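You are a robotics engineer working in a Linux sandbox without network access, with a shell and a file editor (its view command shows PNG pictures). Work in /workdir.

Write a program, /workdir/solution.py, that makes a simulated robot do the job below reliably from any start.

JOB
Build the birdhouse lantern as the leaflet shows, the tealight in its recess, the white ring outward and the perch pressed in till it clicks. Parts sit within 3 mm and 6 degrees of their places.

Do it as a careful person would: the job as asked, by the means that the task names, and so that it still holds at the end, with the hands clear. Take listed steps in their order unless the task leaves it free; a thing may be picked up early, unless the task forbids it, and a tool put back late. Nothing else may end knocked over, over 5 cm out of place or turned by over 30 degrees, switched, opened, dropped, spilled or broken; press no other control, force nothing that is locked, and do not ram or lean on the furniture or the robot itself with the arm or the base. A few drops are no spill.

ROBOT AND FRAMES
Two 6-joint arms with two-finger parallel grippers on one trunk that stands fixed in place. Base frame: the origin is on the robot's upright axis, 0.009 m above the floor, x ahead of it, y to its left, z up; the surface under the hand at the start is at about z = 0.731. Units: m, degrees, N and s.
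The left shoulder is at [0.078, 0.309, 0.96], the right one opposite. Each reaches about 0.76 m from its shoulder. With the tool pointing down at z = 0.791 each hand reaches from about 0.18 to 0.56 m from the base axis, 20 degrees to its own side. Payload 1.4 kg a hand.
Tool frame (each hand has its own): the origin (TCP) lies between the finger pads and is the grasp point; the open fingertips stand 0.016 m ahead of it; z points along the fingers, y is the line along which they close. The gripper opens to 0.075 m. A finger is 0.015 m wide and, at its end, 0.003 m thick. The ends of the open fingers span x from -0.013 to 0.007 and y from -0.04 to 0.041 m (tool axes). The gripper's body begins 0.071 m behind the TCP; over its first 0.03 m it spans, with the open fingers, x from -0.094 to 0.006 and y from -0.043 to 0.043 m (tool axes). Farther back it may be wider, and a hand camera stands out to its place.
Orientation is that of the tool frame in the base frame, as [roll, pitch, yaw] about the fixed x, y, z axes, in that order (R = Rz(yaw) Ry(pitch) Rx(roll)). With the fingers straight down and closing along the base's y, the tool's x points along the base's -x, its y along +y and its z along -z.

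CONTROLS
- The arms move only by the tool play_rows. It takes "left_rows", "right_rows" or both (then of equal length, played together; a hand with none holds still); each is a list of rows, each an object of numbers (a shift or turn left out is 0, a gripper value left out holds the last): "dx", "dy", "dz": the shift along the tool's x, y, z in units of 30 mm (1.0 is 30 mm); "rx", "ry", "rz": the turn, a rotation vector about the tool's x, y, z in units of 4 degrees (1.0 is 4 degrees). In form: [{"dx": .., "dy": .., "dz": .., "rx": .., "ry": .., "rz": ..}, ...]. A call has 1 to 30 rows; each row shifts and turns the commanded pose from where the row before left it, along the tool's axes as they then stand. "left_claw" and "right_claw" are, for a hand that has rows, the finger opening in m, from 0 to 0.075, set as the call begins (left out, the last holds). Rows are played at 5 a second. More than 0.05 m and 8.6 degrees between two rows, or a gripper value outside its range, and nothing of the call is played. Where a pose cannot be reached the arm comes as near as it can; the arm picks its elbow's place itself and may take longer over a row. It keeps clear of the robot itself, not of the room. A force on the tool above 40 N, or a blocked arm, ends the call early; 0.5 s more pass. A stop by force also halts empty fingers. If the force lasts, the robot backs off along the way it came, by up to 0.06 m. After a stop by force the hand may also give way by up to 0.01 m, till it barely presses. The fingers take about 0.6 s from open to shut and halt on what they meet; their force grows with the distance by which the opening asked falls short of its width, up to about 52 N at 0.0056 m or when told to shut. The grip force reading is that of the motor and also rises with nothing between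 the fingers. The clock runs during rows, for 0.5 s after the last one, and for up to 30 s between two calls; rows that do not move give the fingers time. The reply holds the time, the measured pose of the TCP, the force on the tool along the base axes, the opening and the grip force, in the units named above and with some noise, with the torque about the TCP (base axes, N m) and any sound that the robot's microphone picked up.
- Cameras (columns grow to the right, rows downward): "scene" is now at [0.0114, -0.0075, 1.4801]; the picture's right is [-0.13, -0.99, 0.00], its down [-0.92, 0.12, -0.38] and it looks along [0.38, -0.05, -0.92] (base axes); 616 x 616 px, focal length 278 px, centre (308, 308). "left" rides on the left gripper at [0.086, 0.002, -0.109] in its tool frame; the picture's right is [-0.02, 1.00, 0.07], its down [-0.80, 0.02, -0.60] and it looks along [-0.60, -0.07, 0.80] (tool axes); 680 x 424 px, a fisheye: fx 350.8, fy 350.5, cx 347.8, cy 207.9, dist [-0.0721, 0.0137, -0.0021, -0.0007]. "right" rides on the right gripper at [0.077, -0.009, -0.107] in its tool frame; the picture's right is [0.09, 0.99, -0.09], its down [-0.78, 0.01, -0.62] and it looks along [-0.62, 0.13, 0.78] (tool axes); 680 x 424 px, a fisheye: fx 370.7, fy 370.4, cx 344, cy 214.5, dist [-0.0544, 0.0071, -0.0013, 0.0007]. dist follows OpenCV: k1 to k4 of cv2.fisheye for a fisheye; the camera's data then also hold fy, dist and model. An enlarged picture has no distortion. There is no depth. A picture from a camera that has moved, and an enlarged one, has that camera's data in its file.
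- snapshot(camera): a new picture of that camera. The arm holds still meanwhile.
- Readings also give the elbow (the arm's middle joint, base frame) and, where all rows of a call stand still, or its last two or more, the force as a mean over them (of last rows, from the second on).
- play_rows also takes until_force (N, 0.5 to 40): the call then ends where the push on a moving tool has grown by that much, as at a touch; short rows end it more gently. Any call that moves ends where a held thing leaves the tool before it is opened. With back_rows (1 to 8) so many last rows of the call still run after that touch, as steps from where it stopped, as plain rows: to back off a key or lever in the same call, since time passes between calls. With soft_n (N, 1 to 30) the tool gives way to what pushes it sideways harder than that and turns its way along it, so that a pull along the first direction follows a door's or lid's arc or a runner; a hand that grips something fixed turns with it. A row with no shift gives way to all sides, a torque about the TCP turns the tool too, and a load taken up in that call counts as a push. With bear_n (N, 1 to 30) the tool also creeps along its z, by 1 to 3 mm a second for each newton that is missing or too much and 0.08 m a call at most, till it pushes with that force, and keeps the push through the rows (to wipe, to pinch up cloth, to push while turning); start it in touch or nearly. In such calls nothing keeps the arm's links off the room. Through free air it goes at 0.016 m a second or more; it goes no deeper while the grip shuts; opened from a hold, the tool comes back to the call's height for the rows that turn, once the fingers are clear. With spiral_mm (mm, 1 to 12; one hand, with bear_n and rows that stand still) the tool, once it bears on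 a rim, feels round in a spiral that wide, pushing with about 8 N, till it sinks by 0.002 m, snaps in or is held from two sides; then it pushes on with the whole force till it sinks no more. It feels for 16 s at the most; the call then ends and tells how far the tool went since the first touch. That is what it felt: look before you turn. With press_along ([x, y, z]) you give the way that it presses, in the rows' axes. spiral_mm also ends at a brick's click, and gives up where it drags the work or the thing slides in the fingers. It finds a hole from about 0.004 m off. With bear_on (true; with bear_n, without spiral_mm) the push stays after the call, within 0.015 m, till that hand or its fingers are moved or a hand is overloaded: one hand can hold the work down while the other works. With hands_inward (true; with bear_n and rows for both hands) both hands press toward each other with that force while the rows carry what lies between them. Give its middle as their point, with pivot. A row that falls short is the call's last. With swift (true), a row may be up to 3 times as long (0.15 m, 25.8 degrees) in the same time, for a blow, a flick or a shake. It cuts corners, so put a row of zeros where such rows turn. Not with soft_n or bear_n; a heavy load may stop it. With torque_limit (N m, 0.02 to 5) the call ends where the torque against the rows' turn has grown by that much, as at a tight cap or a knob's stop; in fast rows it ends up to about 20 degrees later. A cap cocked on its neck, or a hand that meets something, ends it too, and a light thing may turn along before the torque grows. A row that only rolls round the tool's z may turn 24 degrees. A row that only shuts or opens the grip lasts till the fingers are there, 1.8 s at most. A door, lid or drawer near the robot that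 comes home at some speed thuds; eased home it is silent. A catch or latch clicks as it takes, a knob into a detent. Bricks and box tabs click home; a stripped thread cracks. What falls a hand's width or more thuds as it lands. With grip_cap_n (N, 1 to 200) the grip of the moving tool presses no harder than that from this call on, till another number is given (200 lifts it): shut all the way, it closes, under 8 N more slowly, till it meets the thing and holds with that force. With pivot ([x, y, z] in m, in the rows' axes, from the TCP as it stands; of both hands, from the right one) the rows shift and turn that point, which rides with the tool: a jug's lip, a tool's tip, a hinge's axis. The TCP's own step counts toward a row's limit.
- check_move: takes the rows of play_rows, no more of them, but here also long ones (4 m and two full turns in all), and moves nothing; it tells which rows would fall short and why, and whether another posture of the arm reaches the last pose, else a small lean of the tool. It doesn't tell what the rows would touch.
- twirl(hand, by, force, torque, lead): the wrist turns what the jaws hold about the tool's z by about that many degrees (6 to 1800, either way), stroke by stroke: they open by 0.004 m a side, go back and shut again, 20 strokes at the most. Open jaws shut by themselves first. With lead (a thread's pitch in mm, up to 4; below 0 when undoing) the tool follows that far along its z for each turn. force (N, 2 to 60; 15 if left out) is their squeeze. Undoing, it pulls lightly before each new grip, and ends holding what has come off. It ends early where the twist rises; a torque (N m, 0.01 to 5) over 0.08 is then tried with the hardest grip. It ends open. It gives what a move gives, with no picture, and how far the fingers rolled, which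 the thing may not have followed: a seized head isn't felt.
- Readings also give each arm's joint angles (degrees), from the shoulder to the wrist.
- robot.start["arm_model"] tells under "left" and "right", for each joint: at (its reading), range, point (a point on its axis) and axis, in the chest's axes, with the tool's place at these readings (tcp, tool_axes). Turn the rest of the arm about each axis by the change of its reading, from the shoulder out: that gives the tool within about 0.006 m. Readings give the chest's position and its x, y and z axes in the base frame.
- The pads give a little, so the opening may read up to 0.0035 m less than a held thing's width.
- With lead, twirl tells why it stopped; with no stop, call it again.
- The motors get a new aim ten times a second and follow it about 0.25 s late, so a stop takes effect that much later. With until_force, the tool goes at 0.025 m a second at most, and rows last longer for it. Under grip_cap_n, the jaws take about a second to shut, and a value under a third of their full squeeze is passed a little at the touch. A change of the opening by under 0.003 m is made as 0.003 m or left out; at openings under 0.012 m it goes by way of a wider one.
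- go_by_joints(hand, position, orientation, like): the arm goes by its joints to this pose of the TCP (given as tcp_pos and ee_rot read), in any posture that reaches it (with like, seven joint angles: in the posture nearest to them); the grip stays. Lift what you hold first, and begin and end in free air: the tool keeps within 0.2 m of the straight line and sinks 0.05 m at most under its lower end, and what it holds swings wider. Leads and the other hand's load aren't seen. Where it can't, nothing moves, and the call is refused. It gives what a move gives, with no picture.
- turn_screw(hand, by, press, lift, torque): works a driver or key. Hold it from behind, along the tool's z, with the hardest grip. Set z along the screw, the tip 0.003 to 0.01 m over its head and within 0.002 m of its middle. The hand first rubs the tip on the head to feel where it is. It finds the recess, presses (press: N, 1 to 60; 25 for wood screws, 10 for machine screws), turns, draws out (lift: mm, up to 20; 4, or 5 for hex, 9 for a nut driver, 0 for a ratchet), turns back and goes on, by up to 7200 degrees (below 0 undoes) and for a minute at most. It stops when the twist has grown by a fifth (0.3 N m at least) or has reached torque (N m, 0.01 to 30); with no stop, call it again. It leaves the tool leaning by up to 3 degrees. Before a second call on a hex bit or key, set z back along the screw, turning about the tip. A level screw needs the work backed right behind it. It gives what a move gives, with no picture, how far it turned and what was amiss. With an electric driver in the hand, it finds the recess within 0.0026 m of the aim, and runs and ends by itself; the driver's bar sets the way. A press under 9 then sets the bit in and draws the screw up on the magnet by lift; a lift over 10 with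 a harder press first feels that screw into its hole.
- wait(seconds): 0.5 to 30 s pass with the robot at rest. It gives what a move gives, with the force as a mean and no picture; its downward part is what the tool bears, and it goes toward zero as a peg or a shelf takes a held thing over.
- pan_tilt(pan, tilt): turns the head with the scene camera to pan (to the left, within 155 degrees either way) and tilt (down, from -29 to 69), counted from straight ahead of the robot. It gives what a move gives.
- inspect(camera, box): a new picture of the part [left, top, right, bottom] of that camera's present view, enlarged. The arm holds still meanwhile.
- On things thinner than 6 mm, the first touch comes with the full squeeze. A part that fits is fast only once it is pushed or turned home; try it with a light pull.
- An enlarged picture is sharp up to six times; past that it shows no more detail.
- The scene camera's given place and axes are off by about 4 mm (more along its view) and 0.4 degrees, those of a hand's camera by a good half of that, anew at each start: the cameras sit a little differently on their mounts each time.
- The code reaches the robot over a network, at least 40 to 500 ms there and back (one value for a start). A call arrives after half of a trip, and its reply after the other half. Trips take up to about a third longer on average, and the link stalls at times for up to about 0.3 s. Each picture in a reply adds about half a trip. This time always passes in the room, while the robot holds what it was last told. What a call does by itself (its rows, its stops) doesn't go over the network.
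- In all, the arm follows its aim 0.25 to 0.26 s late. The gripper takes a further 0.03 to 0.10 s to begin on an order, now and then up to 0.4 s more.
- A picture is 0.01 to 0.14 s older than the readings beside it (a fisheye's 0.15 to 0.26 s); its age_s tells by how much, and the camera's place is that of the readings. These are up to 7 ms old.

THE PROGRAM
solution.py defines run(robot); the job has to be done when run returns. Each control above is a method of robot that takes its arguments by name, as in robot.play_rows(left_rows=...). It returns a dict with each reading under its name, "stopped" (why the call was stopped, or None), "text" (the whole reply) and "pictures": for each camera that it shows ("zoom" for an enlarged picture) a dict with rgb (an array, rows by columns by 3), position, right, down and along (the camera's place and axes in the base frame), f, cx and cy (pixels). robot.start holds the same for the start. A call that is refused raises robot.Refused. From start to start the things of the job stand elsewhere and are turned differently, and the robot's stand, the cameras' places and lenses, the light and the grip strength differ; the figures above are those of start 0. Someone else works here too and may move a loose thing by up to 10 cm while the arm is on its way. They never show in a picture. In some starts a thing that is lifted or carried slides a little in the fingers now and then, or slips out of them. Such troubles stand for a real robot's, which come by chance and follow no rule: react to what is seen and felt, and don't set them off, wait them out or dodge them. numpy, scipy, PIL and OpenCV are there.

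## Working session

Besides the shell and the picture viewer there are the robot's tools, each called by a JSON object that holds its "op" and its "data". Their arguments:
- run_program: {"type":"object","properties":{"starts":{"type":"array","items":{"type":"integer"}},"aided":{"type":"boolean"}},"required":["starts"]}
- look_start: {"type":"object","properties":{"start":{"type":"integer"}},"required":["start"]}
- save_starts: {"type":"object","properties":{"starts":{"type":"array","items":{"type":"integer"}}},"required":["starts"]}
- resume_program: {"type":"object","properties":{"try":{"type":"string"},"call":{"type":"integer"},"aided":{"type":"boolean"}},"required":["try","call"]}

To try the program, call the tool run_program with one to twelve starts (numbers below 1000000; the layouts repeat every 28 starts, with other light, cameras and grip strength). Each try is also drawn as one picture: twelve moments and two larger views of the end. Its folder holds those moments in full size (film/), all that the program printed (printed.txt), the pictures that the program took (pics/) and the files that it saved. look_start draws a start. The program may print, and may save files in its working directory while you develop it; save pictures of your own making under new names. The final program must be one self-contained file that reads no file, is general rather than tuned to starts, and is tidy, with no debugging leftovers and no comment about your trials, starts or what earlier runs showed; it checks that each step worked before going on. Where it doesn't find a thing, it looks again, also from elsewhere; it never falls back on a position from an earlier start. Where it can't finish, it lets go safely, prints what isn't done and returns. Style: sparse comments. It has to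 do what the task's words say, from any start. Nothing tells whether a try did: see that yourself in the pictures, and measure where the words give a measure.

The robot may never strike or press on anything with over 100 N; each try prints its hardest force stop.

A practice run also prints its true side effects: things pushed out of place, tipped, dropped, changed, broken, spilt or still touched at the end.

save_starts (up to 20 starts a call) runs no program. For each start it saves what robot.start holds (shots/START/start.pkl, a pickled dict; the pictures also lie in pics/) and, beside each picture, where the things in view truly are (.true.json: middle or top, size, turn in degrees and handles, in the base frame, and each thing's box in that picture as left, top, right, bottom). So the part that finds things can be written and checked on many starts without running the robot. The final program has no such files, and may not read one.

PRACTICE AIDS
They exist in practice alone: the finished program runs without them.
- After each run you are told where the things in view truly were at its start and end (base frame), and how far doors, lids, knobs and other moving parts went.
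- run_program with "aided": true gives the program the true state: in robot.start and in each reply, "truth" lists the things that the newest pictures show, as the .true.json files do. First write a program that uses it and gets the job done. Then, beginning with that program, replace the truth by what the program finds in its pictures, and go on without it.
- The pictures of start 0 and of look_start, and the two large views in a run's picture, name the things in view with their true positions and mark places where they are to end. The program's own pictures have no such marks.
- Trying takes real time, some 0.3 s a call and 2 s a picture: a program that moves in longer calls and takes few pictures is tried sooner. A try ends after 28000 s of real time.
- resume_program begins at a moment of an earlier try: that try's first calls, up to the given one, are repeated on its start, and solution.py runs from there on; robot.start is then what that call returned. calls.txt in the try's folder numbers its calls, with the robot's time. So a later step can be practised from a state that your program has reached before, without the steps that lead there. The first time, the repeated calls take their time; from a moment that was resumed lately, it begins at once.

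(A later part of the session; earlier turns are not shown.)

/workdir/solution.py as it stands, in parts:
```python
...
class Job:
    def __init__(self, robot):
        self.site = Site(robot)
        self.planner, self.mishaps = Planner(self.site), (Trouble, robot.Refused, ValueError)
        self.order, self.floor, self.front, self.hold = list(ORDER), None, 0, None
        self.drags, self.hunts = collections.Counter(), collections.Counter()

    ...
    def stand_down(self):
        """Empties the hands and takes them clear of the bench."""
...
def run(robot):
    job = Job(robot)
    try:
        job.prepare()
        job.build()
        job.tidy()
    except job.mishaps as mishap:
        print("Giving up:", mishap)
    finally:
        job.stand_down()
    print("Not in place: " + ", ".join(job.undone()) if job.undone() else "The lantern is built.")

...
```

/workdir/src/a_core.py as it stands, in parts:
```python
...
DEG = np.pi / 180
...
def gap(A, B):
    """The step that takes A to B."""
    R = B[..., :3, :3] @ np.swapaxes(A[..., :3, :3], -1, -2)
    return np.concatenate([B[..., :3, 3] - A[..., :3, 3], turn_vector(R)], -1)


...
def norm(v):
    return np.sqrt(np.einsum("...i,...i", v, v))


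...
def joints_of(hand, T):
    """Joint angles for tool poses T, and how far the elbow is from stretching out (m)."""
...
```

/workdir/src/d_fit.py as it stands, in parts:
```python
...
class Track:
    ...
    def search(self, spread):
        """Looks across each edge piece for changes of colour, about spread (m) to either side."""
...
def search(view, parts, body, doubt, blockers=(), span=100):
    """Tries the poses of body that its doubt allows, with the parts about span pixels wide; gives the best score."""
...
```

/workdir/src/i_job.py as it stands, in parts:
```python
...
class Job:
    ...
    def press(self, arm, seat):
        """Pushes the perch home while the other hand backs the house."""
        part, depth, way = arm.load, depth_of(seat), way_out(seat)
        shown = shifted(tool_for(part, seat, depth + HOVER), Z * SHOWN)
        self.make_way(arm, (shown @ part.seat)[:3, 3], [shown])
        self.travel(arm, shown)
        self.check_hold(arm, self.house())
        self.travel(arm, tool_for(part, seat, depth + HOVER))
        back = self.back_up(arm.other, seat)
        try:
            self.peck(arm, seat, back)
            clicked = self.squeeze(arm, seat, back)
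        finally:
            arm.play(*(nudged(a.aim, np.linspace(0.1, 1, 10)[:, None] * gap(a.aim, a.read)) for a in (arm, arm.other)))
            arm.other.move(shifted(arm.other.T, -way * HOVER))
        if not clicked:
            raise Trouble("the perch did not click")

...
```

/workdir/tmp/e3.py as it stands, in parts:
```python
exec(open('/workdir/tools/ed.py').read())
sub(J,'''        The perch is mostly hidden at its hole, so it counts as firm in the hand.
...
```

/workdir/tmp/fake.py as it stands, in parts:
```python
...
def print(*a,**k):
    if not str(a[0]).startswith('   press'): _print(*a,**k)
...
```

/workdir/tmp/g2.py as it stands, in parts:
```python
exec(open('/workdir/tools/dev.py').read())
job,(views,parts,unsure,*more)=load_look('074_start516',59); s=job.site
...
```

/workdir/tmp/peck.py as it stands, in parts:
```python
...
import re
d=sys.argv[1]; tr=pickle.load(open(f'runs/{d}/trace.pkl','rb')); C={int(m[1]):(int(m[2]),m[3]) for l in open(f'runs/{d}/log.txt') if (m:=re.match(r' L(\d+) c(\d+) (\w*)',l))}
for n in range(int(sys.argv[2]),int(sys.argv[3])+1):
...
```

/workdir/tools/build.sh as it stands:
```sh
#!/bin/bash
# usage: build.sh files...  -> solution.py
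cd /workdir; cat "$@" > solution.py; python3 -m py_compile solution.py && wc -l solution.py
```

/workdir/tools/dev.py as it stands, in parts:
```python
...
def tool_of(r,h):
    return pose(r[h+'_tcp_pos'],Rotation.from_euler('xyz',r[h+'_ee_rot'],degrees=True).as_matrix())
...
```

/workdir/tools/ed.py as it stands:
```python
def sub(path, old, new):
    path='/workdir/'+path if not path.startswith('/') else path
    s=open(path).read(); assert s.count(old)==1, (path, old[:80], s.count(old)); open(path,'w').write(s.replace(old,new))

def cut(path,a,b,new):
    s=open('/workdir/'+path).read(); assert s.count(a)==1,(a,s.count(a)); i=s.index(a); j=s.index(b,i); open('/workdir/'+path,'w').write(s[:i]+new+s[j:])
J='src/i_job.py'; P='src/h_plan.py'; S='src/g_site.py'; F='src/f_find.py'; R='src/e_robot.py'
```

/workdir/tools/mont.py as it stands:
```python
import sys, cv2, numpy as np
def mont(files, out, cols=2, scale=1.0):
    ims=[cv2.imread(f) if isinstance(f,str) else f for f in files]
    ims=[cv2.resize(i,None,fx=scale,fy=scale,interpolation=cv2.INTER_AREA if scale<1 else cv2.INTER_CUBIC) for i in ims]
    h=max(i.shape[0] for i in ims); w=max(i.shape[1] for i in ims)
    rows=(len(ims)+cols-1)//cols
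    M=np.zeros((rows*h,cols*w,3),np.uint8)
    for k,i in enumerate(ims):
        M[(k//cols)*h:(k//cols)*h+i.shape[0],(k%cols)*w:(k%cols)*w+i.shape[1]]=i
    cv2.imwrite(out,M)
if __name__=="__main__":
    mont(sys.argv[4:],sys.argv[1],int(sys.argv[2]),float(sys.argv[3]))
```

```bash
cd /workdir && grep -n "L94 " -B2 -A32 runs/075_start556/log.txt | cut -c1-230; python3 - <<'EOF'
import pickle,numpy as np
tr=pickle.load(open('/workdir/runs/075_start556/trace.pkl','rb'))
for c in sorted(tr):
    if 552<=c<=582: r=tr[c]; print(c,r['left_wrist_force'],r['right_wrist_force'],r['left_tcp_pos'],r['right_tcp_pos'],r['right_ee_rot'])
EOF
```

```text
160- L93 c514 sr per91 per[-0.2 0.2 -0.0 | 0.0 0.0 -0.6]
161-PLAN c514 t972 cpu138 perch 2.6 right [[-31.0, 0.0, 0.0]] pitch 40 40 skew 0/0 slide 0 [ 0. -2.] 
162: L94 c520 sr per96 per[0.0 -0.1 -0.1 | 0.0 0.0 0.1]
163- L95 c522 r per96
164-  grip c525 14.1 mm 50.1 N
165- L96 c527 r per*86 per*[-1.2 -0.9 -0.8 | 0.7 -0.2 0.9]
166- L97 c531 slr flo92 gab94 ent96 low88 low90 pos97 pos94 pos95 pos96 tea75 per*90 l[-2.1 -2.2 3.0 | -0.2 -1.1 -0.0] per*[0.2 -0.0 -0.6 | -0.0 -0.2 0.4]
167-  grip c533 0.0 mm 38.9 N
168- L98 c537 slr flo95 gab94 ent97 low89 low89 pos98 pos94 pos93 pos95 tea77 per*91 l[0.9 0.9 1.1 | 0.1 0.2 0.6]
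169-   miss [-0.3, -0.7, 23.5] [0.0, -0.0, -0.2] [-1, 1, 2]
170- L99 c545 slr flo92 gab91 ent96 low85 low89 pos98 pos89 pos97 pos95 tea75 per*84 l[0.4 1.3 -1.0 | 0.2 0.0 0.1]
171-   miss [0.7, -0.3, 4.7] [-0.3, -0.1, 0.2] [0, 0, 0]
172- L100 c552 lr flo87 gab76 ent86 low66 pos98 pos88 pos97 pos94 per*85
173-   miss [0.8, 0.6, -4.4] [0.7, 0.3, 0.1] [0, 1, 2]
174- L101 c556 lr flo87 gab72 ent77 low65 pos96 pos72 pos84 pos87 per*77 l[1.9 -0.5 0.4 | 0.6 -1.5 -0.1] flo[1.6 -0.3 -0.0 | -0.0 0.0 -0.4]
175-   miss [0.4, 2.6, -5.4] [2.2, 0.5, 0.1] [1, 1, 2]
176- L102 c560 lr flo90 gab79 ent87 low60 pos94 pos75 pos90 pos85 per*81 l[2.4 0.7 1.0 | 0.1 -1.1 0.0] r[-0.8 -2.2 -0.4 | -0.3 0.3 -0.7] flo[1.9 0.1 -0.0 | -0.0 0.0 -0.5]
177-   miss [0.3, -0.6, -5.6] [0.6, 0.6, -0.1] [-1, 3, 11]
178- L103 c564 lr flo90 gab81 ent87 low63 pos95 pos75 pos96 pos90 per*58 l[2.8 1.6 0.7 | 0.3 -0.9 0.3] r[-2.3 -2.7 -0.7 | -0.4 0.6 -0.4] flo[1.6 0.4 -0.0 | -0.0 0.0 -0.2]
179-   miss [0.4, -2.2, -5.8] [-0.0, 0.2, -0.1] [-3, 5, 17]
180- L104 c568 lr flo88 gab88 ent93 low65 pos98 pos79 pos97 pos91 per*40 l[3.7 2.5 0.1 | 0.3 -1.0 0.3] r[-4.2 -3.9 -1.6 | -0.5 1.0 -0.6] flo[1.9 0.5 -0.0 | -0.0 0.0 0.0]
181-   miss [0.5, -6.2, -5.9] [-0.5, -0.3, 0.2] [-1, 1, 20]
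182- L105 c572 lr flo87 gab79 ent84 low65 pos96 pos81 pos96 pos91 per*42 l[5.2 3.8 -0.4 | 0.0 -1.1 0.2] r[-5.7 -4.0 -2.4 | -0.7 1.4 -1.0]
183-   miss [0.9, -5.3, -6.1] [-0.9, -1.4, 0.3] [1, 2, 19]
184- L106 c576 lr flo86 gab81 ent81 low67 pos96 pos88 pos92 pos89 per*59 l[6.8 4.6 -0.4 | 0.0 -1.4 0.3] r[-7.4 -5.2 -3.3 | -0.9 1.7 -1.1] flo[1.3 0.3 -0.0 | 0.0 0.0 1.2]
185-   miss [1.3, -4.1, -6.4] [-0.5, -2.0, -0.1] [1, -1, 22]
186-  !c577 heard: snap stopped in row 1 (right hand): the arm was blocked; the commanded pose is now the measured one
187- L107 c583 lr flo87 gab81 ent98 low71 pos96 pos93 pos97 pos90 per93 l[-4.9 -3.6 1.1 | 0.1 0.1 -0.3] r[-4.5 -0.1 0.3 | -0.1 0.4 0.3] flo[5.2 0.9 -0.0 | -0.0 0.0 -1.0] ent[1.2 0.7 -0.0 | -1.0 -0.1 -0.2] per[-0.1 -0.4 0.0 | -0.1 
188-PLAN c583 t1096 cpu151 roof 6.5 left [[0.0, 0.0, 67.0], [0.0, -37.0, 67.0]] pitch 40 70 skew 0/0 slide 0.002 [0. 0.] 
189- L108 c588 sl roo94 l[-1.4 -1.7 -0.2 | -0.0 -0.2 0.1] roo[-2.8 -0.8 0.4 | -0.0 0.0 -0.0]
190- L109 c590 l roo95 l[1.0 0.9 0.8 | -0.1 -0.2 0.3] roo[-0.2 -1.3 0.1 | 0.0 0.0 0.1]
191-  grip c594 14.8 mm 50.2 N
192- L110 c596 l roo*93 roo*[0.5 0.3 -0.2 | 0.1 -0.0 -0.1]
193- L111 c603 lr roo*93 r[-0.6 1.5 1.1 | 0.4 0.1 0.1] roo*[-0.3 -0.3 -0.1 | -0.0 0.1 0.1]
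194- L112 c606 lr roo*92 r[1.1 -0.9 -1.2 | -0.7 0.0 -0.6]
553 [-3.1, 1.4, -0.5] [2.4, -0.2, -0.3] [0.4842, -0.0317, 0.8211] [0.3982, -0.1271, 0.817] [-179.6, 41.3, -132.1]
554 [-0.4, 2.5, -0.5] [-0.8, -2.2, 1.1] [0.4831, -0.0324, 0.8211] [0.3987, -0.1266, 0.8172] [-179.8, 41.1, -132.4]
557 [2.2, 5.1, 0.6] [-8.7, -5.6, 3.5] [0.4841, -0.0329, 0.8215] [0.4009, -0.125, 0.8157] [180.0, 39.8, -132.8]
558 [0.3, 6.6, 2.4] [-8.8, -6.8, 2.9] [0.4851, -0.0345, 0.82] [0.4021, -0.1241, 0.8158] [179.9, 39.5, -133.0]
561 [5.4, 5.6, 1.4] [-8.9, -7.7, 3.3] [0.4864, -0.0349, 0.8204] [0.404, -0.1233, 0.8159] [-179.9, 39.1, -133.1]
562 [8.1, 5.2, 1.2] [-13.8, -9.5, 5.3] [0.4865, -0.0355, 0.8202] [0.4052, -0.1227, 0.815] [179.9, 39.1, -133.6]
565 [4.1, 10.0, 0.8] [-14.3, -12.8, 5.6] [0.4873, -0.0362, 0.8198] [0.4066, -0.1212, 0.8114] [179.9, 39.1, -134.1]
566 [8.5, 10.7, 2.3] [-15.2, -12.6, 1.1] [0.4873, -0.0364, 0.82] [0.4084, -0.1207, 0.8122] [-179.7, 39.1, -133.8]
569 [15.4, 8.8, -0.6] [-14.0, -11.2, -0.2] [0.4867, -0.0374, 0.8207] [0.4101, -0.1213, 0.8134] [-179.9, 39.0, -134.0]
570 [14.4, 9.6, 0.1] [-12.8, -13.9, 1.7] [0.4854, -0.0381, 0.8204] [0.4112, -0.121, 0.8142] [-179.5, 39.1, -133.8]
573 [14.2, 13.3, 1.6] [-14.9, -14.2, -0.5] [0.4856, -0.0383, 0.8203] [0.4147, -0.1212, 0.8156] [-179.8, 39.5, -133.8]
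574 [13.8, 16.1, 0.6] [-14.7, -16.5, -1.2] [0.4843, -0.0386, 0.8204] [0.4155, -0.1207, 0.8161] [-179.9, 39.8, -133.5]
577 [2.3, 0.5, 0.4] [-0.4, -0.4, -0.1] [0.4948, -0.0373, 0.8205] [0.4116, -0.1259, 0.8126] [179.5, 37.3, -133.5]
578 [2.1, -0.5, -0.4] [0.6, -1.2, 0.9] [0.495, -0.0368, 0.8206] [0.4117, -0.1259, 0.8125] [179.5, 37.4, -133.5]
579 [-4.5, 1.6, 1.4] [-0.3, -1.4, 0.2] [0.5047, -0.0227, 0.8211] [0.4143, -0.1237, 0.8142] [179.7, 38.3, -133.2]
580 [-4.3, 0.9, 1.6] [2.7, 0.5, -0.9] [0.5047, -0.0227, 0.8212] [0.4193, -0.1199, 0.8172] [-179.5, 40.1, -132.4]
581 [-3.9, 1.2, 0.3] [2.5, 1.7, -0.6] [0.5047, -0.0227, 0.8212] [0.4117, -0.1276, 0.8498] [-179.6, 40.8, -132.5]
```

```bash
cd /workdir && cat > tmp/g4.py <<'EOF'
exec(open('/workdir/tools/dev.py').read())
import re
rows=[]
for f in sorted(glob.glob('runs/*/trace.pkl')):
    d=f.split('/')[1]; L=open(f'runs/{d}/log.txt').read(); tr=pickle.load(open(f,'rb'))
    if not (m:=re.search(r'!c(\d+) heard: snap(.*)',L)): 
        if 'did not click' in L: print(d,'no click')
        continue
    c=int(m[1]); prev=max(k for k in tr if k<c); r=tr[prev]
    plan=re.findall(r'PLAN.* perch \S+ (\w+) .*pitch (\S+ \S+)',L[:m.start()])[-1]
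    F=norm(np.subtract(r['left_wrist_force'],r['right_wrist_force'])[:2])/2
    out=[]
    for h in (plan[0],'left' if plan[0]=='right' else 'right'):
        T=tool_of(r,h); A=tr[c][h+'_aim']; g=gap(T,A)
        out.append('%2.0fmm %2.0fd q%s'%(norm(g[:3])*1000,norm(g[3:])/DEG,((joints_of(h,A)[0]-joints_of(h,T)[0])/DEG).round().astype(int).tolist()))
    rows.append((F,d,plan,*out,m[2][:50],L.count('did not click')))
for r in sorted(rows)[::-1][:22]: print('%.0f'%r[0],*r[1:])
print(len(rows),np.round([r[0] for r in sorted(rows)]))
EOF
python3 tmp/g4.py; grep -l "blocked" runs/0[5-7]*/log.txt; grep -h "blocked" runs/0[5-7]*/log.txt | cut -c1-150
```

```text
068_start389 no click
28 065_start298 ('right', '40 40') 79mm 20d q[1, 0, -1, -15, 10, 0] 64mm 17d q[-3, 0, 0, 4, -13, 5]  0
22 075_start556 ('right', '40 40') 103mm 23d q[0, 0, -2, -20, 6, 0] 58mm 16d q[-2, 0, 1, 6, -11, 4]  stopped in row 1 (right hand): the arm was blocke 0
20 065_start276 ('right', '40 40') 82mm 19d q[1, 0, -1, -17, 6, 0] 59mm 14d q[-2, 0, 1, 5, -11, 1]  0
18 063_start211 ('left', '40 40') 48mm 11d q[0, 0, 0, -11, 1, 0] 33mm  9d q[1, 0, 1, 7, 4, -1]  0
17 075_start553 ('right', '0 0') 43mm 12d q[1, 0, 0, 5, 9, 0] 59mm 12d q[0, 0, -1, -11, -1, 1]  0
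16 065_start295 ('left', '40 40') 38mm  9d q[0, 0, 0, -8, 1, 1] 22mm  7d q[1, 0, 0, 6, 3, 0]  0
16 063_start242 ('right', '40 40') 42mm 10d q[0, 0, -1, -8, 3, 0] 29mm  7d q[-1, 0, 0, 2, -6, 0]  0
15 068_start369 ('right', '0 0') 39mm 12d q[1, 0, 1, 9, 6, 1] 21mm  6d q[1, 0, 0, -4, 4, -2]  0
15 047_start42 ('right', '-10 -9') 37mm 10d q[1, 0, 0, -2, 8, 0] 23mm  6d q[-1, 0, 0, -2, -6, 1]  0
14 059_start61 ('right', '0 -1') 38mm 12d q[1, 0, 1, 10, 6, 1] 23mm  6d q[1, 0, 0, -4, 4, -2]  0
14 075_start558 ('right', '-10 -10') 31mm  9d q[0, 0, 1, 8, 3, 1] 38mm  8d q[0, 0, -1, -6, 4, -2]  0
14 072_start446 ('right', '-10 -10') 34mm  9d q[1, 0, 1, 7, 4, 1] 40mm 10d q[0, 0, -1, -7, 5, -2]  0
14 039_start21 ('left', '40 40') 49mm 10d q[0, 1, -2, -10, -1, 0] 25mm  8d q[1, 0, 0, 4, 4, -2]  0
14 065_start267 ('left', '40 40') 45mm 10d q[0, 0, 0, -10, 1, 0] 22mm  7d q[1, 0, 0, 6, 4, 0]  0
13 065_start270 ('right', '40 40') 38mm  9d q[1, 0, -1, -6, 5, 0] 35mm  8d q[-2, 0, 0, 1, -6, 1]  0
13 058_start41 ('left', '40 40') 28mm  8d q[-1, 0, 0, -1, -8, 0] 30mm  8d q[1, 0, 0, -6, 3, 1]  0
13 062_start207 ('left', '40 40') 24mm  8d q[0, 0, 0, -6, -5, 0] 24mm  8d q[1, 0, 0, 6, 3, -1]  0
13 042_start25 ('right', '0 0') 43mm 11d q[1, 0, 1, 7, 8, 1] 28mm  6d q[0, 0, -1, -5, -3, -1]  0
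13 041_start3 ('left', '0 0') 40mm 10d q[-1, 0, 1, 6, -7, -1] 37mm  9d q[0, 0, -1, -8, 0, 1]  0
13 066_start332 ('right', '40 40') 32mm  8d q[0, 0, 0, -7, 1, 1] 22mm  5d q[-1, -1, 1, 2, -4, 1]  0
13 059_start63 ('right', '10 10') 32mm  9d q[1, 0, 0, 7, 5, 1] 30mm  7d q[0, 0, -1, -5, 3, 0]  0
13 062_start202 ('right', '0 0') 38mm 10d q[1, -1, 1, 5, 8, 0] 46mm 10d q[0, 0, -1, -8, -1, -1]  0
87 [ 3.  5.  5.  5.  6.  6.  6.  7.  7.  7.  7.  7.  7.  7.  7.  7.  7.  7.  7.  8.  8.  8.  8.  8.  8.  8.  8.  8.  9.  9.  9.  9.  9.  9.  9. 10. 10. 10. 10. 10. 10. 10. 10. 11. 11. 11. 11. 11. 11.
 11. 11. 11. 11. 11. 11. 11. 12. 12. 12. 12. 12. 12. 12. 13. 13. 13. 13. 13. 13. 13. 13. 13. 13. 14. 14. 14. 14. 14. 15. 15. 16. 16. 17. 18. 20. 22. 28.]
runs/065_start258/log.txt
runs/066_start319/log.txt
runs/075_start556/log.txt
  !c79 stopped in row 3 (left hand): the arm was blocked; the commanded pose is now the measured one
  !c633 stopped in row 1 (left hand): the arm was blocked; the commanded pose is now the measured one
  !c577 heard: snap stopped in row 1 (right hand): the arm was blocked; the commanded pose is now the measured one
```

```bash
cd /workdir && sed -n 1,40p src/a_core.py; grep -n "#" src/*.py | grep -v "^src/.*# -----" | cut -c1-170; python3 -m pyflakes --version 2>/dev/null; tools/build.sh src/*.py; python3 - <<'EOF'
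import ast,re
s=open('/workdir/solution.py').read(); t=ast.parse(s)
names=[n.name for n in ast.walk(t) if isinstance(n,(ast.FunctionDef,ast.ClassDef))]+[x.id for n in t.body if isinstance(n,ast.Assign) for x in ast.walk(n.targets[0]) if isinstance(x,ast.Name)]+[(a.asname or a.name) for n in t.body if isinstance(n,(ast.Import,ast.ImportFrom)) for a in n.names]
print('unused',[n for n in set(names) if len(re.findall(r'\b'+n+r'\b',s))<2])
print([l for l in s.split('\n') if 'print(' in l or 'open(' in l])
EOF
```

```text
"""Builds the birdhouse lantern: tealight, posts, walls, perch, roof and bird."""
import collections
import contextlib
import copy
import dataclasses
import functools
import itertools

import cv2
import numpy as np
from numpy.lib.stride_tricks import sliding_window_view
from scipy.linalg import block_diag
from scipy.spatial import Delaunay, KDTree
from scipy.spatial.transform import Rotation

HANDS = ("left", "right")
SIDE = {"left": 1.0, "right": -1.0}
X, Y, Z = np.eye(3)
DEG = np.pi / 180


class Trouble(Exception):
    """A step did not work."""


class Surprise(Trouble):
    """Things are not as planned, but it is known how they are."""


# ---------------------------------------------------------------- poses

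def unit(v):
    v = np.asarray(v, float)
    return v / np.maximum(norm(v), 1e-12)[..., None]


def turn(vector):
    return Rotation.from_rotvec(np.array(vector, float)).as_matrix()


src/d_fit.py:5:# hue, its range (degrees), and the least and most saturation
src/e_robot.py:7:# sections through a finger: z, how far it reaches along x, its thickness, and a margin (mm)
src/f_find.py:5:# the colour by which a thing is spotted, and the width of that patch (m)
src/h_plan.py:17:# closing axes, and for each: the point of contact, the width there, how far the fingertips pass it (mm), and a cost
src/h_plan.py:38:# how deep each part goes into its place (mm), and how far it may slide home by itself (m)
src/h_plan.py:184:# the moves from its first place that are tried for a thing: lengths (mm), steps between their directions, and turns (degrees)
src/i_job.py:37:    # ---- where things belong
src/i_job.py:88:    # ---- moving and taking
src/i_job.py:198:    # ---- rearranging
src/i_job.py:331:    # ---- putting in
src/i_job.py:510:    # ---- searching
src/i_job.py:548:    # ---- the course of the work
2836 solution.py
unused []
['                print("Setback:", mishap)', '        print("Giving up:", mishap)', '    print("Not in place: " + ", ".join(job.undone()) if job.undone() else "The lantern is built.")']
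```

```bash
cd /workdir && sed -n 60,379p src/f_find.py
```

```text
    return sample(view.rgb, view.project(points)[None])[0]


def print_marks(view, leaflet):
    """How much a leaflet's face looks like paper with a bold title, from 0 to 1."""
    paper = np.median(colours_at(view, on_face(leaflet)), 0) + 1
    rim = np.mean(norm(colours_at(view, on_face(leaflet, up=(14, 150, 286))) / paper - 1) < 0.25)
    title = colours_at(view, on_face(leaflet, range(-200, 0, 2), (298, 303, 308))).reshape(5, -1, 3)
    ink = np.median((title.max(-1) < 0.72 * paper.max()).mean(1))
    return min(ink / 0.25, (1 - ink) / 0.2, 1) * min(rim / 0.7, 1) * (paper.min() > 0.68 * paper.max())


def find_leaflets(view, level, shown):
    """The leaflets, which stand side by side. They hide neither each other nor the things that are shown."""
    found, leaflets = [], []
    for u, v, swing in grid(np.linspace(0.06, 0.94, 9), np.linspace(0.3, 0.55, 4), (-45, -15, 15, 45)):
        foot = view.on_level(view.size * (u, v), level)
        part = Part("leaflet", upright(foot, np.arctan2(foot[1], foot[0]) + (swing - 90) * DEG))
        found.append((search(view, [part], part, part.doubt([40, 40, 20, 0, 0, 7]), (), 60), part))
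    found = [(search(view, [p], p, p.doubt([12, 12, 20, 0, 0, 3]), (), 130) * print_marks(view, p), p)
             for _, p in best_first(found)[:60]]
    for score, part in best_first(found):
        part.rescale((view.origin[2] - level) / (view.origin[2] - part.origin[2]), view.origin)
        apart = all(abs(p.local(part.origin)[0]) > 0.44 for p in leaflets) and norm(part.origin[:2]) > 0.5
        marks = np.concatenate([(p.middle + 4 * p.corners) / 5 for p in shown] + [on_face(p) for p in leaflets])
        plain = view.sees(part.middle) and not part.hides(marks, view.origin).any()
        if score > 0.26 and apart and plain:
            leaflets.append(part)
    return leaflets


def resting(kind, scale):
    """The poses in which a part can lie on the bench, the usual one first."""
    R = turn(np.array(RESTS[kind]) * DEG)
    ends = SHAPES[kind].edges[:, 0] + np.array([1, -1])[:, None, None] * SHAPES[kind].edges[:, 1]
    return pose(-(ends.reshape(-1, 3) @ R[:, 2].T).min(0)[:, None] * Z * scale, R)


def in_sight(view, points, blockers):
    hidden = [blocker.hides(points.reshape(-1, 3), view.origin).reshape(points.shape[:-1]) for blocker in blockers]
    return view.sees(points) & ~np.any(hidden, 0)


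def face_ring(wall, views, blockers):
    """Turns the entrance wall round if the pictures so far show its white ring on the other face. Tells whether it did."""
    for view in views:
        facing = -unit(wall.local(view.origin) - Z * 0.072)[1]
        band, paint = (wall.place(np.c_[ring(size, (0, 72)), np.full(24, 2.6 * np.sign(facing))] @ SIDEWAYS / 1000)
                       for size in (35, 52))
        shown = in_sight(view, band, blockers) & view.sees(paint)
        band, paint = (sample(view.rgb, view.project(points)[None]) for points in (band, paint))
        shown &= paint_map(paint, "yellow")[0] > 0.5
        pale = band[0].min(1) / (band[0].max(1) + 1.0) - paint[0].min(1) / (paint[0].max(1) + 1.0)
        weight = facing * abs(facing) * (abs(facing) * view.density(wall.middle) > 300)
        wall.signs = wall.signs - Y * weight * np.where(pale > 0.2, 1, -1)[shown].sum()
    if wrong := wall.signs[1] > 0.15:
        wall.seat, wall.signs = wall.seat @ HALF_TURN, -wall.signs
    return wrong


def face_grooves(post, views, blockers):
    """Turns a post by quarters till its grooves are where the pictures so far show them. Tells whether it did."""
    across = np.array([-6.2, 6.2, -1.6, -0.8, 0, 0.8, 1.6])[:, None]
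    for view, face in itertools.product(views, (X, Y, -X, -Y)):
        stripe = np.linspace(6 * Z, 74 * Z, 12) + 10.3 * face
        notch = np.linspace(7 * face, 8.6 * face, 3) + 80.3 * Z
        for line, normal in ((stripe, face), (notch, Z)):
            facing = unit(post.local(view.origin) - line[1] / 1000) @ normal
            if facing > max(0.25, 500 / view.density(post.middle)):
                points = post.place((line[:, None] + across * np.cross(Z, face)) / 1000)
                colours = sample(view.rgb, view.project(points))[in_sight(view, points, blockers).all(1)] + 8.0
                contrast = abs(np.log(colours[:, 2:, None] / colours[:, None, :2])).mean(-1).min(-1).max(-1)
                post.signs = post.signs + face * np.clip(contrast / 0.24 - 1, -1, 1).sum()
    turns = turn(np.arange(4)[:, None] * Z * np.pi / 2)
    k = (turns @ (X + Y) @ post.signs + (2, 0, 0, 0)).argmax()
    post.seat, post.signs = post.seat @ pose(R=turns[k]), post.signs @ turns[k]
    return k > 0


FACINGS = {"post": face_grooves, "entrance wall": face_ring}


class Clutter(Body):
    """The brightly painted pieces of other kits that a survey shows, taken as low lumps."""

    def __init__(self, survey):
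        super().__init__(np.eye(4))
        view, self.top = survey.map.shrunk(0.25), survey.level + 0.034
        painted = paint_map(view.rgb, "red") + paint_map(view.rgb, "teal") > 0.9
        points = view.on_level(np.argwhere(painted)[:, ::-1], survey.level + 0.015)
        for blocker, offset in itertools.product(survey.blockers, np.c_[ring(0.02, sides=5), np.full(5, -0.014)]):
            points = points[~blocker.hides(points + offset, view.origin) & (blocker.distance(points) > 0.015)]
        self.tree = KDTree(points[:, :2])

    def distance(self, points):
        found = points[..., 2] - self.top
        low = found < 0.03
        found[low] = np.maximum(found[low], self.tree.query(points[low, :2], distance_upper_bound=0.07)[0] - 0.004)
        return found


def changes(now, then):
    """A picture that is white where two pictures from one place differ by more than their exposure."""
    ratio = np.log(np.divide(*(cv2.GaussianBlur(view.rgb + 30.0, (0, 0), 2) for view in (now, then))))
    return View(np.uint8(255 * (abs(ratio - np.median(ratio, (0, 1))) > 0.06)), now.seat, now.f, now.centre)


class Traces:
    """Where a lost part may lie: near the kit, and hidden from the scene camera or changed since its first survey."""

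    def __init__(self, site, scene, kind):
        view = self.view = overhead(list(map(changes, scene.views, site.first_survey.views))).shrunk(0.25)
        points = view.on_level(np.indices(view.size).T, scene.level + 0.024)
        suspect = (view.rgb.max(-1) > 60) | ~in_sight(view, points, scene.blockers)
        twins = [part for part in site.all_of(kind) if not part.lost]
        self.mask = cv2.dilate(np.float32(suspect), None) * site.on_bench(points, 0.2) * in_sight(view, points, twins)

    def cover(self, part, shifts=np.zeros((1, 3))):
        """The share of the part that lies in such places, for each shift of it."""
        points = 0.8 * part.place(part.shape.points[::3]) + 0.2 * part.middle
        return sample(self.mask, self.view.project(points + shifts[:, None])).mean(1)


class Survey:
    """Pictures of the bench from one point, in which things are found. The later ones are sharper tiles of the first."""

    def __init__(self, views, level, blockers):
        self.map, self.tiles = (overhead(views), views[1:]) if views[1:] else (views[0], views)
        self.views, self.level, self.blockers, self.traces, self.size_doubt = views, level, list(blockers), None, 0.0

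    def doubt(self, part, sigmas):
        """A thing of unknown size looks as if it were nearer or farther."""
        sight = np.r_[part.middle - self.map.origin, 0 * Z] * self.size_doubt
        return spread_of(part, sigmas) + np.outer(sight, sight)

    def refine(self, part, sigmas, others=(), riders=()):
        group = [part, *riders]
        tracks = [Track(tile, member, [*group, *others, *self.blockers]) for tile in self.tiles for member in group]
        fit(tracks, {part: self.doubt(part, sigmas)}, FINE)
        return likeness(tracks)

    def match(self, part, sigmas, riders=(), span=90):
        """Fits a thing, with what rides on it, from within these spreads. Gives their likeness."""
        search(self.map, [part, *riders], part, self.doubt(part, sigmas), [part, *riders, *self.blockers], span)
        return self.refine(part, np.minimum(sigmas, (3, 3, 8, 3, 3, 3)), (), riders)

    def openness(self, part):
        """A factor that is below 1 for a match that would be mostly hidden."""
        shown = sum(Track(tile, part, [part, *self.blockers]).extent for tile in self.tiles)
        return min(1.5 * shown / max(Track(self.map, part, [part]).extent, 2 * norm(part.shape.high - part.shape.low)), 1)

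    def whiteness(self, part):
        """A factor that is below 1 for a match that has no white face in the light."""
        colours = colours_at(self.map, (3 * part.place(part.shape.points) + part.middle) / 4)
        return min(0.3 + 1.6 * np.quantile(paint_map(colours[None], "white"), 0.75), 1)

    def seeds(self, part, by_colour):
        """Shifts that would put the part on each patch of its colour, or all over the bench, and their spread (mm)."""
        if by_colour:
            (colour, width), chart = PATCHES[part.kind], chart_of(self.map, 0.5)
            uv = 2 * chart.patches(colour, width * chart.view.f[0] / (self.map.origin[2] - self.level))
            painted = [solid for solid in part.shape.solids if solid.colour == colour][-1]
            mark, spread = part.place((painted.low + painted.high) @ painted.axes / 2), 5 + 160 * width
            count = 120 if colour == "white" else 20
        else:
            pitch = 30 if self.traces else 120
            uv = grid(*(np.arange(pitch / 2, n, pitch) for n in self.map.size))
            mark, spread, count = part.middle, pitch / 4.8, len(uv)
        spots = self.map.on_level(uv, mark[2])
        near = np.min([norm((spots - arm_base(hand))[:, :2]) for hand in HANDS], 0) < 0.8
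        if self.traces and near.any():
            near &= self.traces.cover(part, spots - mark) > 0.55
        return spots[near][in_sight(self.map, spots[near] + Z * 0.02, self.blockers)][:count] - mark, spread

    def distinct(self, found, count=8):
        kept = []
        for _, part in best_first(found):
            if len(kept) < count and all(norm(part.corners - p.corners).max() > 0.006 for p in kept):
                if not self.traces or self.traces.cover(part) > 0.75:
                    kept.append(part)
        return kept

    def rate(self, part, sigmas):
        score = self.match(part, sigmas, span=140)
        if part.kind in FACINGS and FACINGS[part.kind](part, self.tiles, [part, *self.blockers]):
            score = self.refine(part, sigmas)
        return score * self.openness(part) * (self.whiteness(part) if part.kind == "tealight" else 1), part

    def find(self, kind, scale, rests=(np.eye(4),), enough=LIKELY):
        """Matches for a thing of that kind in one of these resting poses, each with its likeness, the best first."""
        models = [Part(kind, upright(Z * self.level, yaw * DEG) @ rest, scale)
                  for rest in rests for yaw in range(0, 360 if lean_of(rest) else SYMMETRY.get(kind, 360), 30)]
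        matches = []
        for by_colour in (True, False) if kind in PATCHES else (False,):
            found = []
            for model in models:
                shifts, spread = self.seeds(model, by_colour)
                for part in map(model.at, shifted(model.T, shifts)):
                    doubt = self.doubt(part, [spread, spread, 0, 0, 0, 7])
                    found.append((search(self.map, [part], part, doubt, [part], 70), part))
            matches = best_first(matches + [self.rate(part, [3, 3, 0, 0, 0, 4]) for part in self.distinct(found)])
            if matches and (matches[0][0] > enough or self.traces and kind != "tealight"):
                break
        return matches

    def settle(self, part):
        """Moves a match along the line of sight till it rests on the bench or on something there."""
        shifts = np.arange(0.08, -0.25, -0.002)[:, None] * unit(part.middle - self.map.origin)
        points = part.place(part.shape.points) + shifts[:, None]
        gaps = np.min([points[..., 2] - self.level] + [b.distance(points) + 0.002 for b in self.blockers], (0, 2))
        part.put(shifted(part.T, shifts[(gaps > -0.001).argmax()]))

    def gap_around(self, part):
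        return min(blocker.distance(part.place(part.shape.points)).min() for blocker in self.blockers)

    def prop(self, part):
        """Fits a match that rests on something else."""
        part.askew = True
        for sigmas in ([4, 4, 4, 5, 5, 5], [2, 2, 2, 2, 2, 2]):
            self.settle(part)
            self.match(part, sigmas)
        self.settle(part)
        return self.rate(part, [1, 1, 1, 2, 2, 2])[0] * (self.gap_around(part) < 0.005), part

    def find_askew(self, near):
        """Matches that lie or lean on something, about where this one is."""
        if (upon := self.prop(copy.copy(near)))[0] > CERTAIN:
            return [upon]
        found, centre, reach = [], near.shape.corners.mean(0) * near.scale, 130 * norm(near.shape.high - near.shape.low)
        for R in Rotation.random(400, 0).as_matrix():
            part = near.at(pose(near.middle - R @ centre, R))
            found.append((search(self.map, [part], part, spread_of(part, [reach, reach, 0, 9, 9, 9]), [part], 36), part))
        return [(score - 0.06, part) for score, part in (upon, *map(self.prop, self.distinct(found, 16)))]

    def sightings(self, part):
        """Batches of matches for a lost part: in its rack or old place, resting on the bench, and lying anyhow."""
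        for haunt in part.haunts:
            match = Part(part.kind, haunt.seat, part.scale, haunt.parent)
            sigmas = [4, 0.3, 0, 4, 0, 0.5] if haunt.parent and part.kind in WALLS else [2, 2, 0, 0, 0, 4]
            if haunt.parent and haunt.chain[-1].kind == "floor":
                match, sigmas = part.at(haunt.T), [4, 4, 8, 4, 4, 4]
                match.askew = True
            yield [self.rate(match, sigmas)]
        level, fallen = self.find(part.kind, part.scale, resting(part.kind, part.scale)), part.middle[2] < self.level
        for k, (score, match) in enumerate(level):
            if all(norm(match.middle - other.middle) > 0.05 for _, other in level[:k]):
                room = self.gap_around(match)
                doubtful = room < (0.015 if fallen or score < LIKELY else -0.003)
                yield [(score + (0.03 if room > -0.003 else -0.1), match)] + (self.find_askew(match) if doubtful else [])

    def stand_walls(self, rack, walls):
        """Fits a rack and then its walls, which slide and lean in their slots. Gives their likeness."""
        parts = [rack, *walls]
        search(self.map, [rack], rack, rack.doubt([3, 3, 0, 0, 0, 1.5]), [*parts, *self.blockers], 250)
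        self.refine(rack, [2, 2, 0, 0, 0, 1], parts)
        for wall in walls:
            search(self.map, [wall], wall, wall.doubt([4, 0.3, 0, 4, 0, 0.5]), parts)
        return np.mean([self.refine(wall, [2, 0.4, 0, 2, 0, 0.7], parts) for wall in walls])

    def follow(self, root, riders):
        """Whether a thing is seen where it was. A rack or the floor is followed up to a hand's length."""
        homes = {part: part.seat for part in (root, *riders)}
        trials, walls = [(FOUND, homes)], riders * (root.kind == "wall rack")
        for spread, swing, yaw in [(3, 2, 0)] + [(40, 10, yaw) for yaw in (0, 40, -40) if root.kind not in RESTS]:
            if best_first(trials)[0][0] < SURE:
                root.seat = homes[root] @ upright(0 * Z, yaw * DEG)
                for wall in walls:
                    wall.seat = pose(wall.lodged[:3, 3], np.round(wall.seat[:3, :3]))
                score = self.match(root, [spread, spread, 0, 0, 0, swing], riders)
                if walls:
                    self.stand_walls(root, walls)
                    score = self.refine(root, [1, 1, 0, 0, 0, 1], (), riders)
                trials.append((score, {part: part.seat for part in homes}))
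                for part in homes:
                    part.seat = best_first(trials)[0][1][part]
        return best_first(trials)[0][0] > FOUND

    def post_rack(self, scale):
        """The rack and its posts, each turned as its grooves show."""
        found = []
        for (_, match), yaw in itertools.product(self.find("post rack", scale), (0, np.pi)):
            rack = match.at(match.T @ upright(0 * Z, yaw))
            posts = [Part("post", spot(x, y, 16, 0, scale), scale, rack) for x, y in RACK_SOCKETS]
            found.append((np.mean([self.refine(post, [1, 1, 0, 0, 0, 4], [rack, *posts]) for post in posts]), rack, posts))
        rack, posts = surest(found, "post rack")
        for post in posts:
            face_grooves(post, self.tiles, [rack, *posts, *self.blockers])
            self.refine(post, [0.5, 0.5, 0.5, 0, 0, 3], [rack, *posts])
        return [rack, *posts]

    def wall_rack(self, scale):
        """The rack and its walls, the entrance wall turned as its white ring shows."""
        found, gables = [], self.find("gable wall", scale, [pose(Z * 0.005)], enough=0.35)
        for (_, gable), (x, y) in itertools.product(gables[:3], RACK_SLOTS):
            rack = Part("wall rack", gable.T @ inverse(spot(x, y, 5, 0, scale)), scale)
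            order = (("gable wall", x, y), ("entrance wall", -x, y), ("low wall", x, -y), ("low wall", -x, -y))
            parts = [rack] + [Part(kind, spot(a, b, 5, 0, scale), scale, rack) for kind, a, b in order]
            found.append((search(self.map, parts, rack, rack.doubt([8, 8, 0, 0, 0, 4], gable.T), parts, 130), parts))
        (parts,) = surest([(self.stand_walls(parts[0], parts[1:]), parts) for _, parts in best_first(found)[:1]], "wall rack")
        face_ring(parts[2], self.tiles, parts)
        return parts

    def kit(self):
        """All of the kit, the floor first, and the leaflets. A loose part that isn't clearly seen counts as lost."""
        self.size_doubt = 0.035
        eye, (floor,) = self.map.origin, surest(self.find("floor", 0.99, enough=CERTAIN), "floor", CERTAIN)
        self.size_doubt = 0.0
        floor.rescale((eye[2] - self.level) / (eye[2] - floor.origin[2]), eye)
        parts = [floor, *self.wall_rack(floor.scale)]
        leaflets = find_leaflets(self.views[0], self.level, parts)
        self.blockers += parts + leaflets
        parts += self.post_rack(floor.scale)
        self.blockers += parts[-5:]
        for kind in ("roof", "bird", "perch", "tealight"):
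            matches = self.find(kind, floor.scale, resting(kind, floor.scale)[:1])
            score, part = matches[0] if matches else (0, Part(kind, np.eye(4), floor.scale))
            part.lost = score < LIKELY
            parts.append(part)
            self.blockers.append(part)
        return parts, leaflets
```

```bash
cd /workdir && grep -l "Error" runs/0[5-7]*/log.txt; grep -h "Error" runs/0[5-7]*/log.txt | cut -c1-160; cat > tmp/e4.py <<'EOF'
exec(open('/workdir/tools/ed.py').read())
sub(J,'''(Trouble, robot.Refused, ValueError)''','''(Trouble, robot.Refused, ValueError, IndexError, cv2.error)''')
sub(J,'''    except job.mishaps as mishap:
        print("Giving up:", mishap)
    finally:
        job.stand_down()
''','''    except Exception as mishap:
        print("Giving up:", mishap)
    job.stand_down()
''')
EOF
python3 tmp/e4.py; tools/build.sh src/*.py; awk 'length>130' solution.py; python3 -c "import solution" && tail -14 solution.py; rm -rf old/src_v17; cp -r src old/src_v17; md5sum solution.py
```

```text
runs/054_start41/log.txt
KeyError: <<run_path>.Part object at 0x7febabae8190>
KeyError: <<run_path>.Part object at 0x7febabae8190>
KeyError: <<run_path>.Part object at 0x7febabae8190>
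KeyError: <<run_path>.Part object at 0x7febabae8190>
KeyError: <<run_path>.Part object at 0x7febabae8190>
KeyError: <<run_path>.Part object at 0x7febabae8190>
2835 solution.py
        with contextlib.suppress(*self.mishaps):
            self.park()


def run(robot):
    job = Job(robot)
    try:
        job.prepare()
        job.build()
        job.tidy()
    except Exception as mishap:
        print("Giving up:", mishap)
    job.stand_down()
    print("Not in place: " + ", ".join(job.undone()) if job.undone() else "The lantern is built.")
b271d4808b4d5e2891810e63d6471f77  solution.py
```

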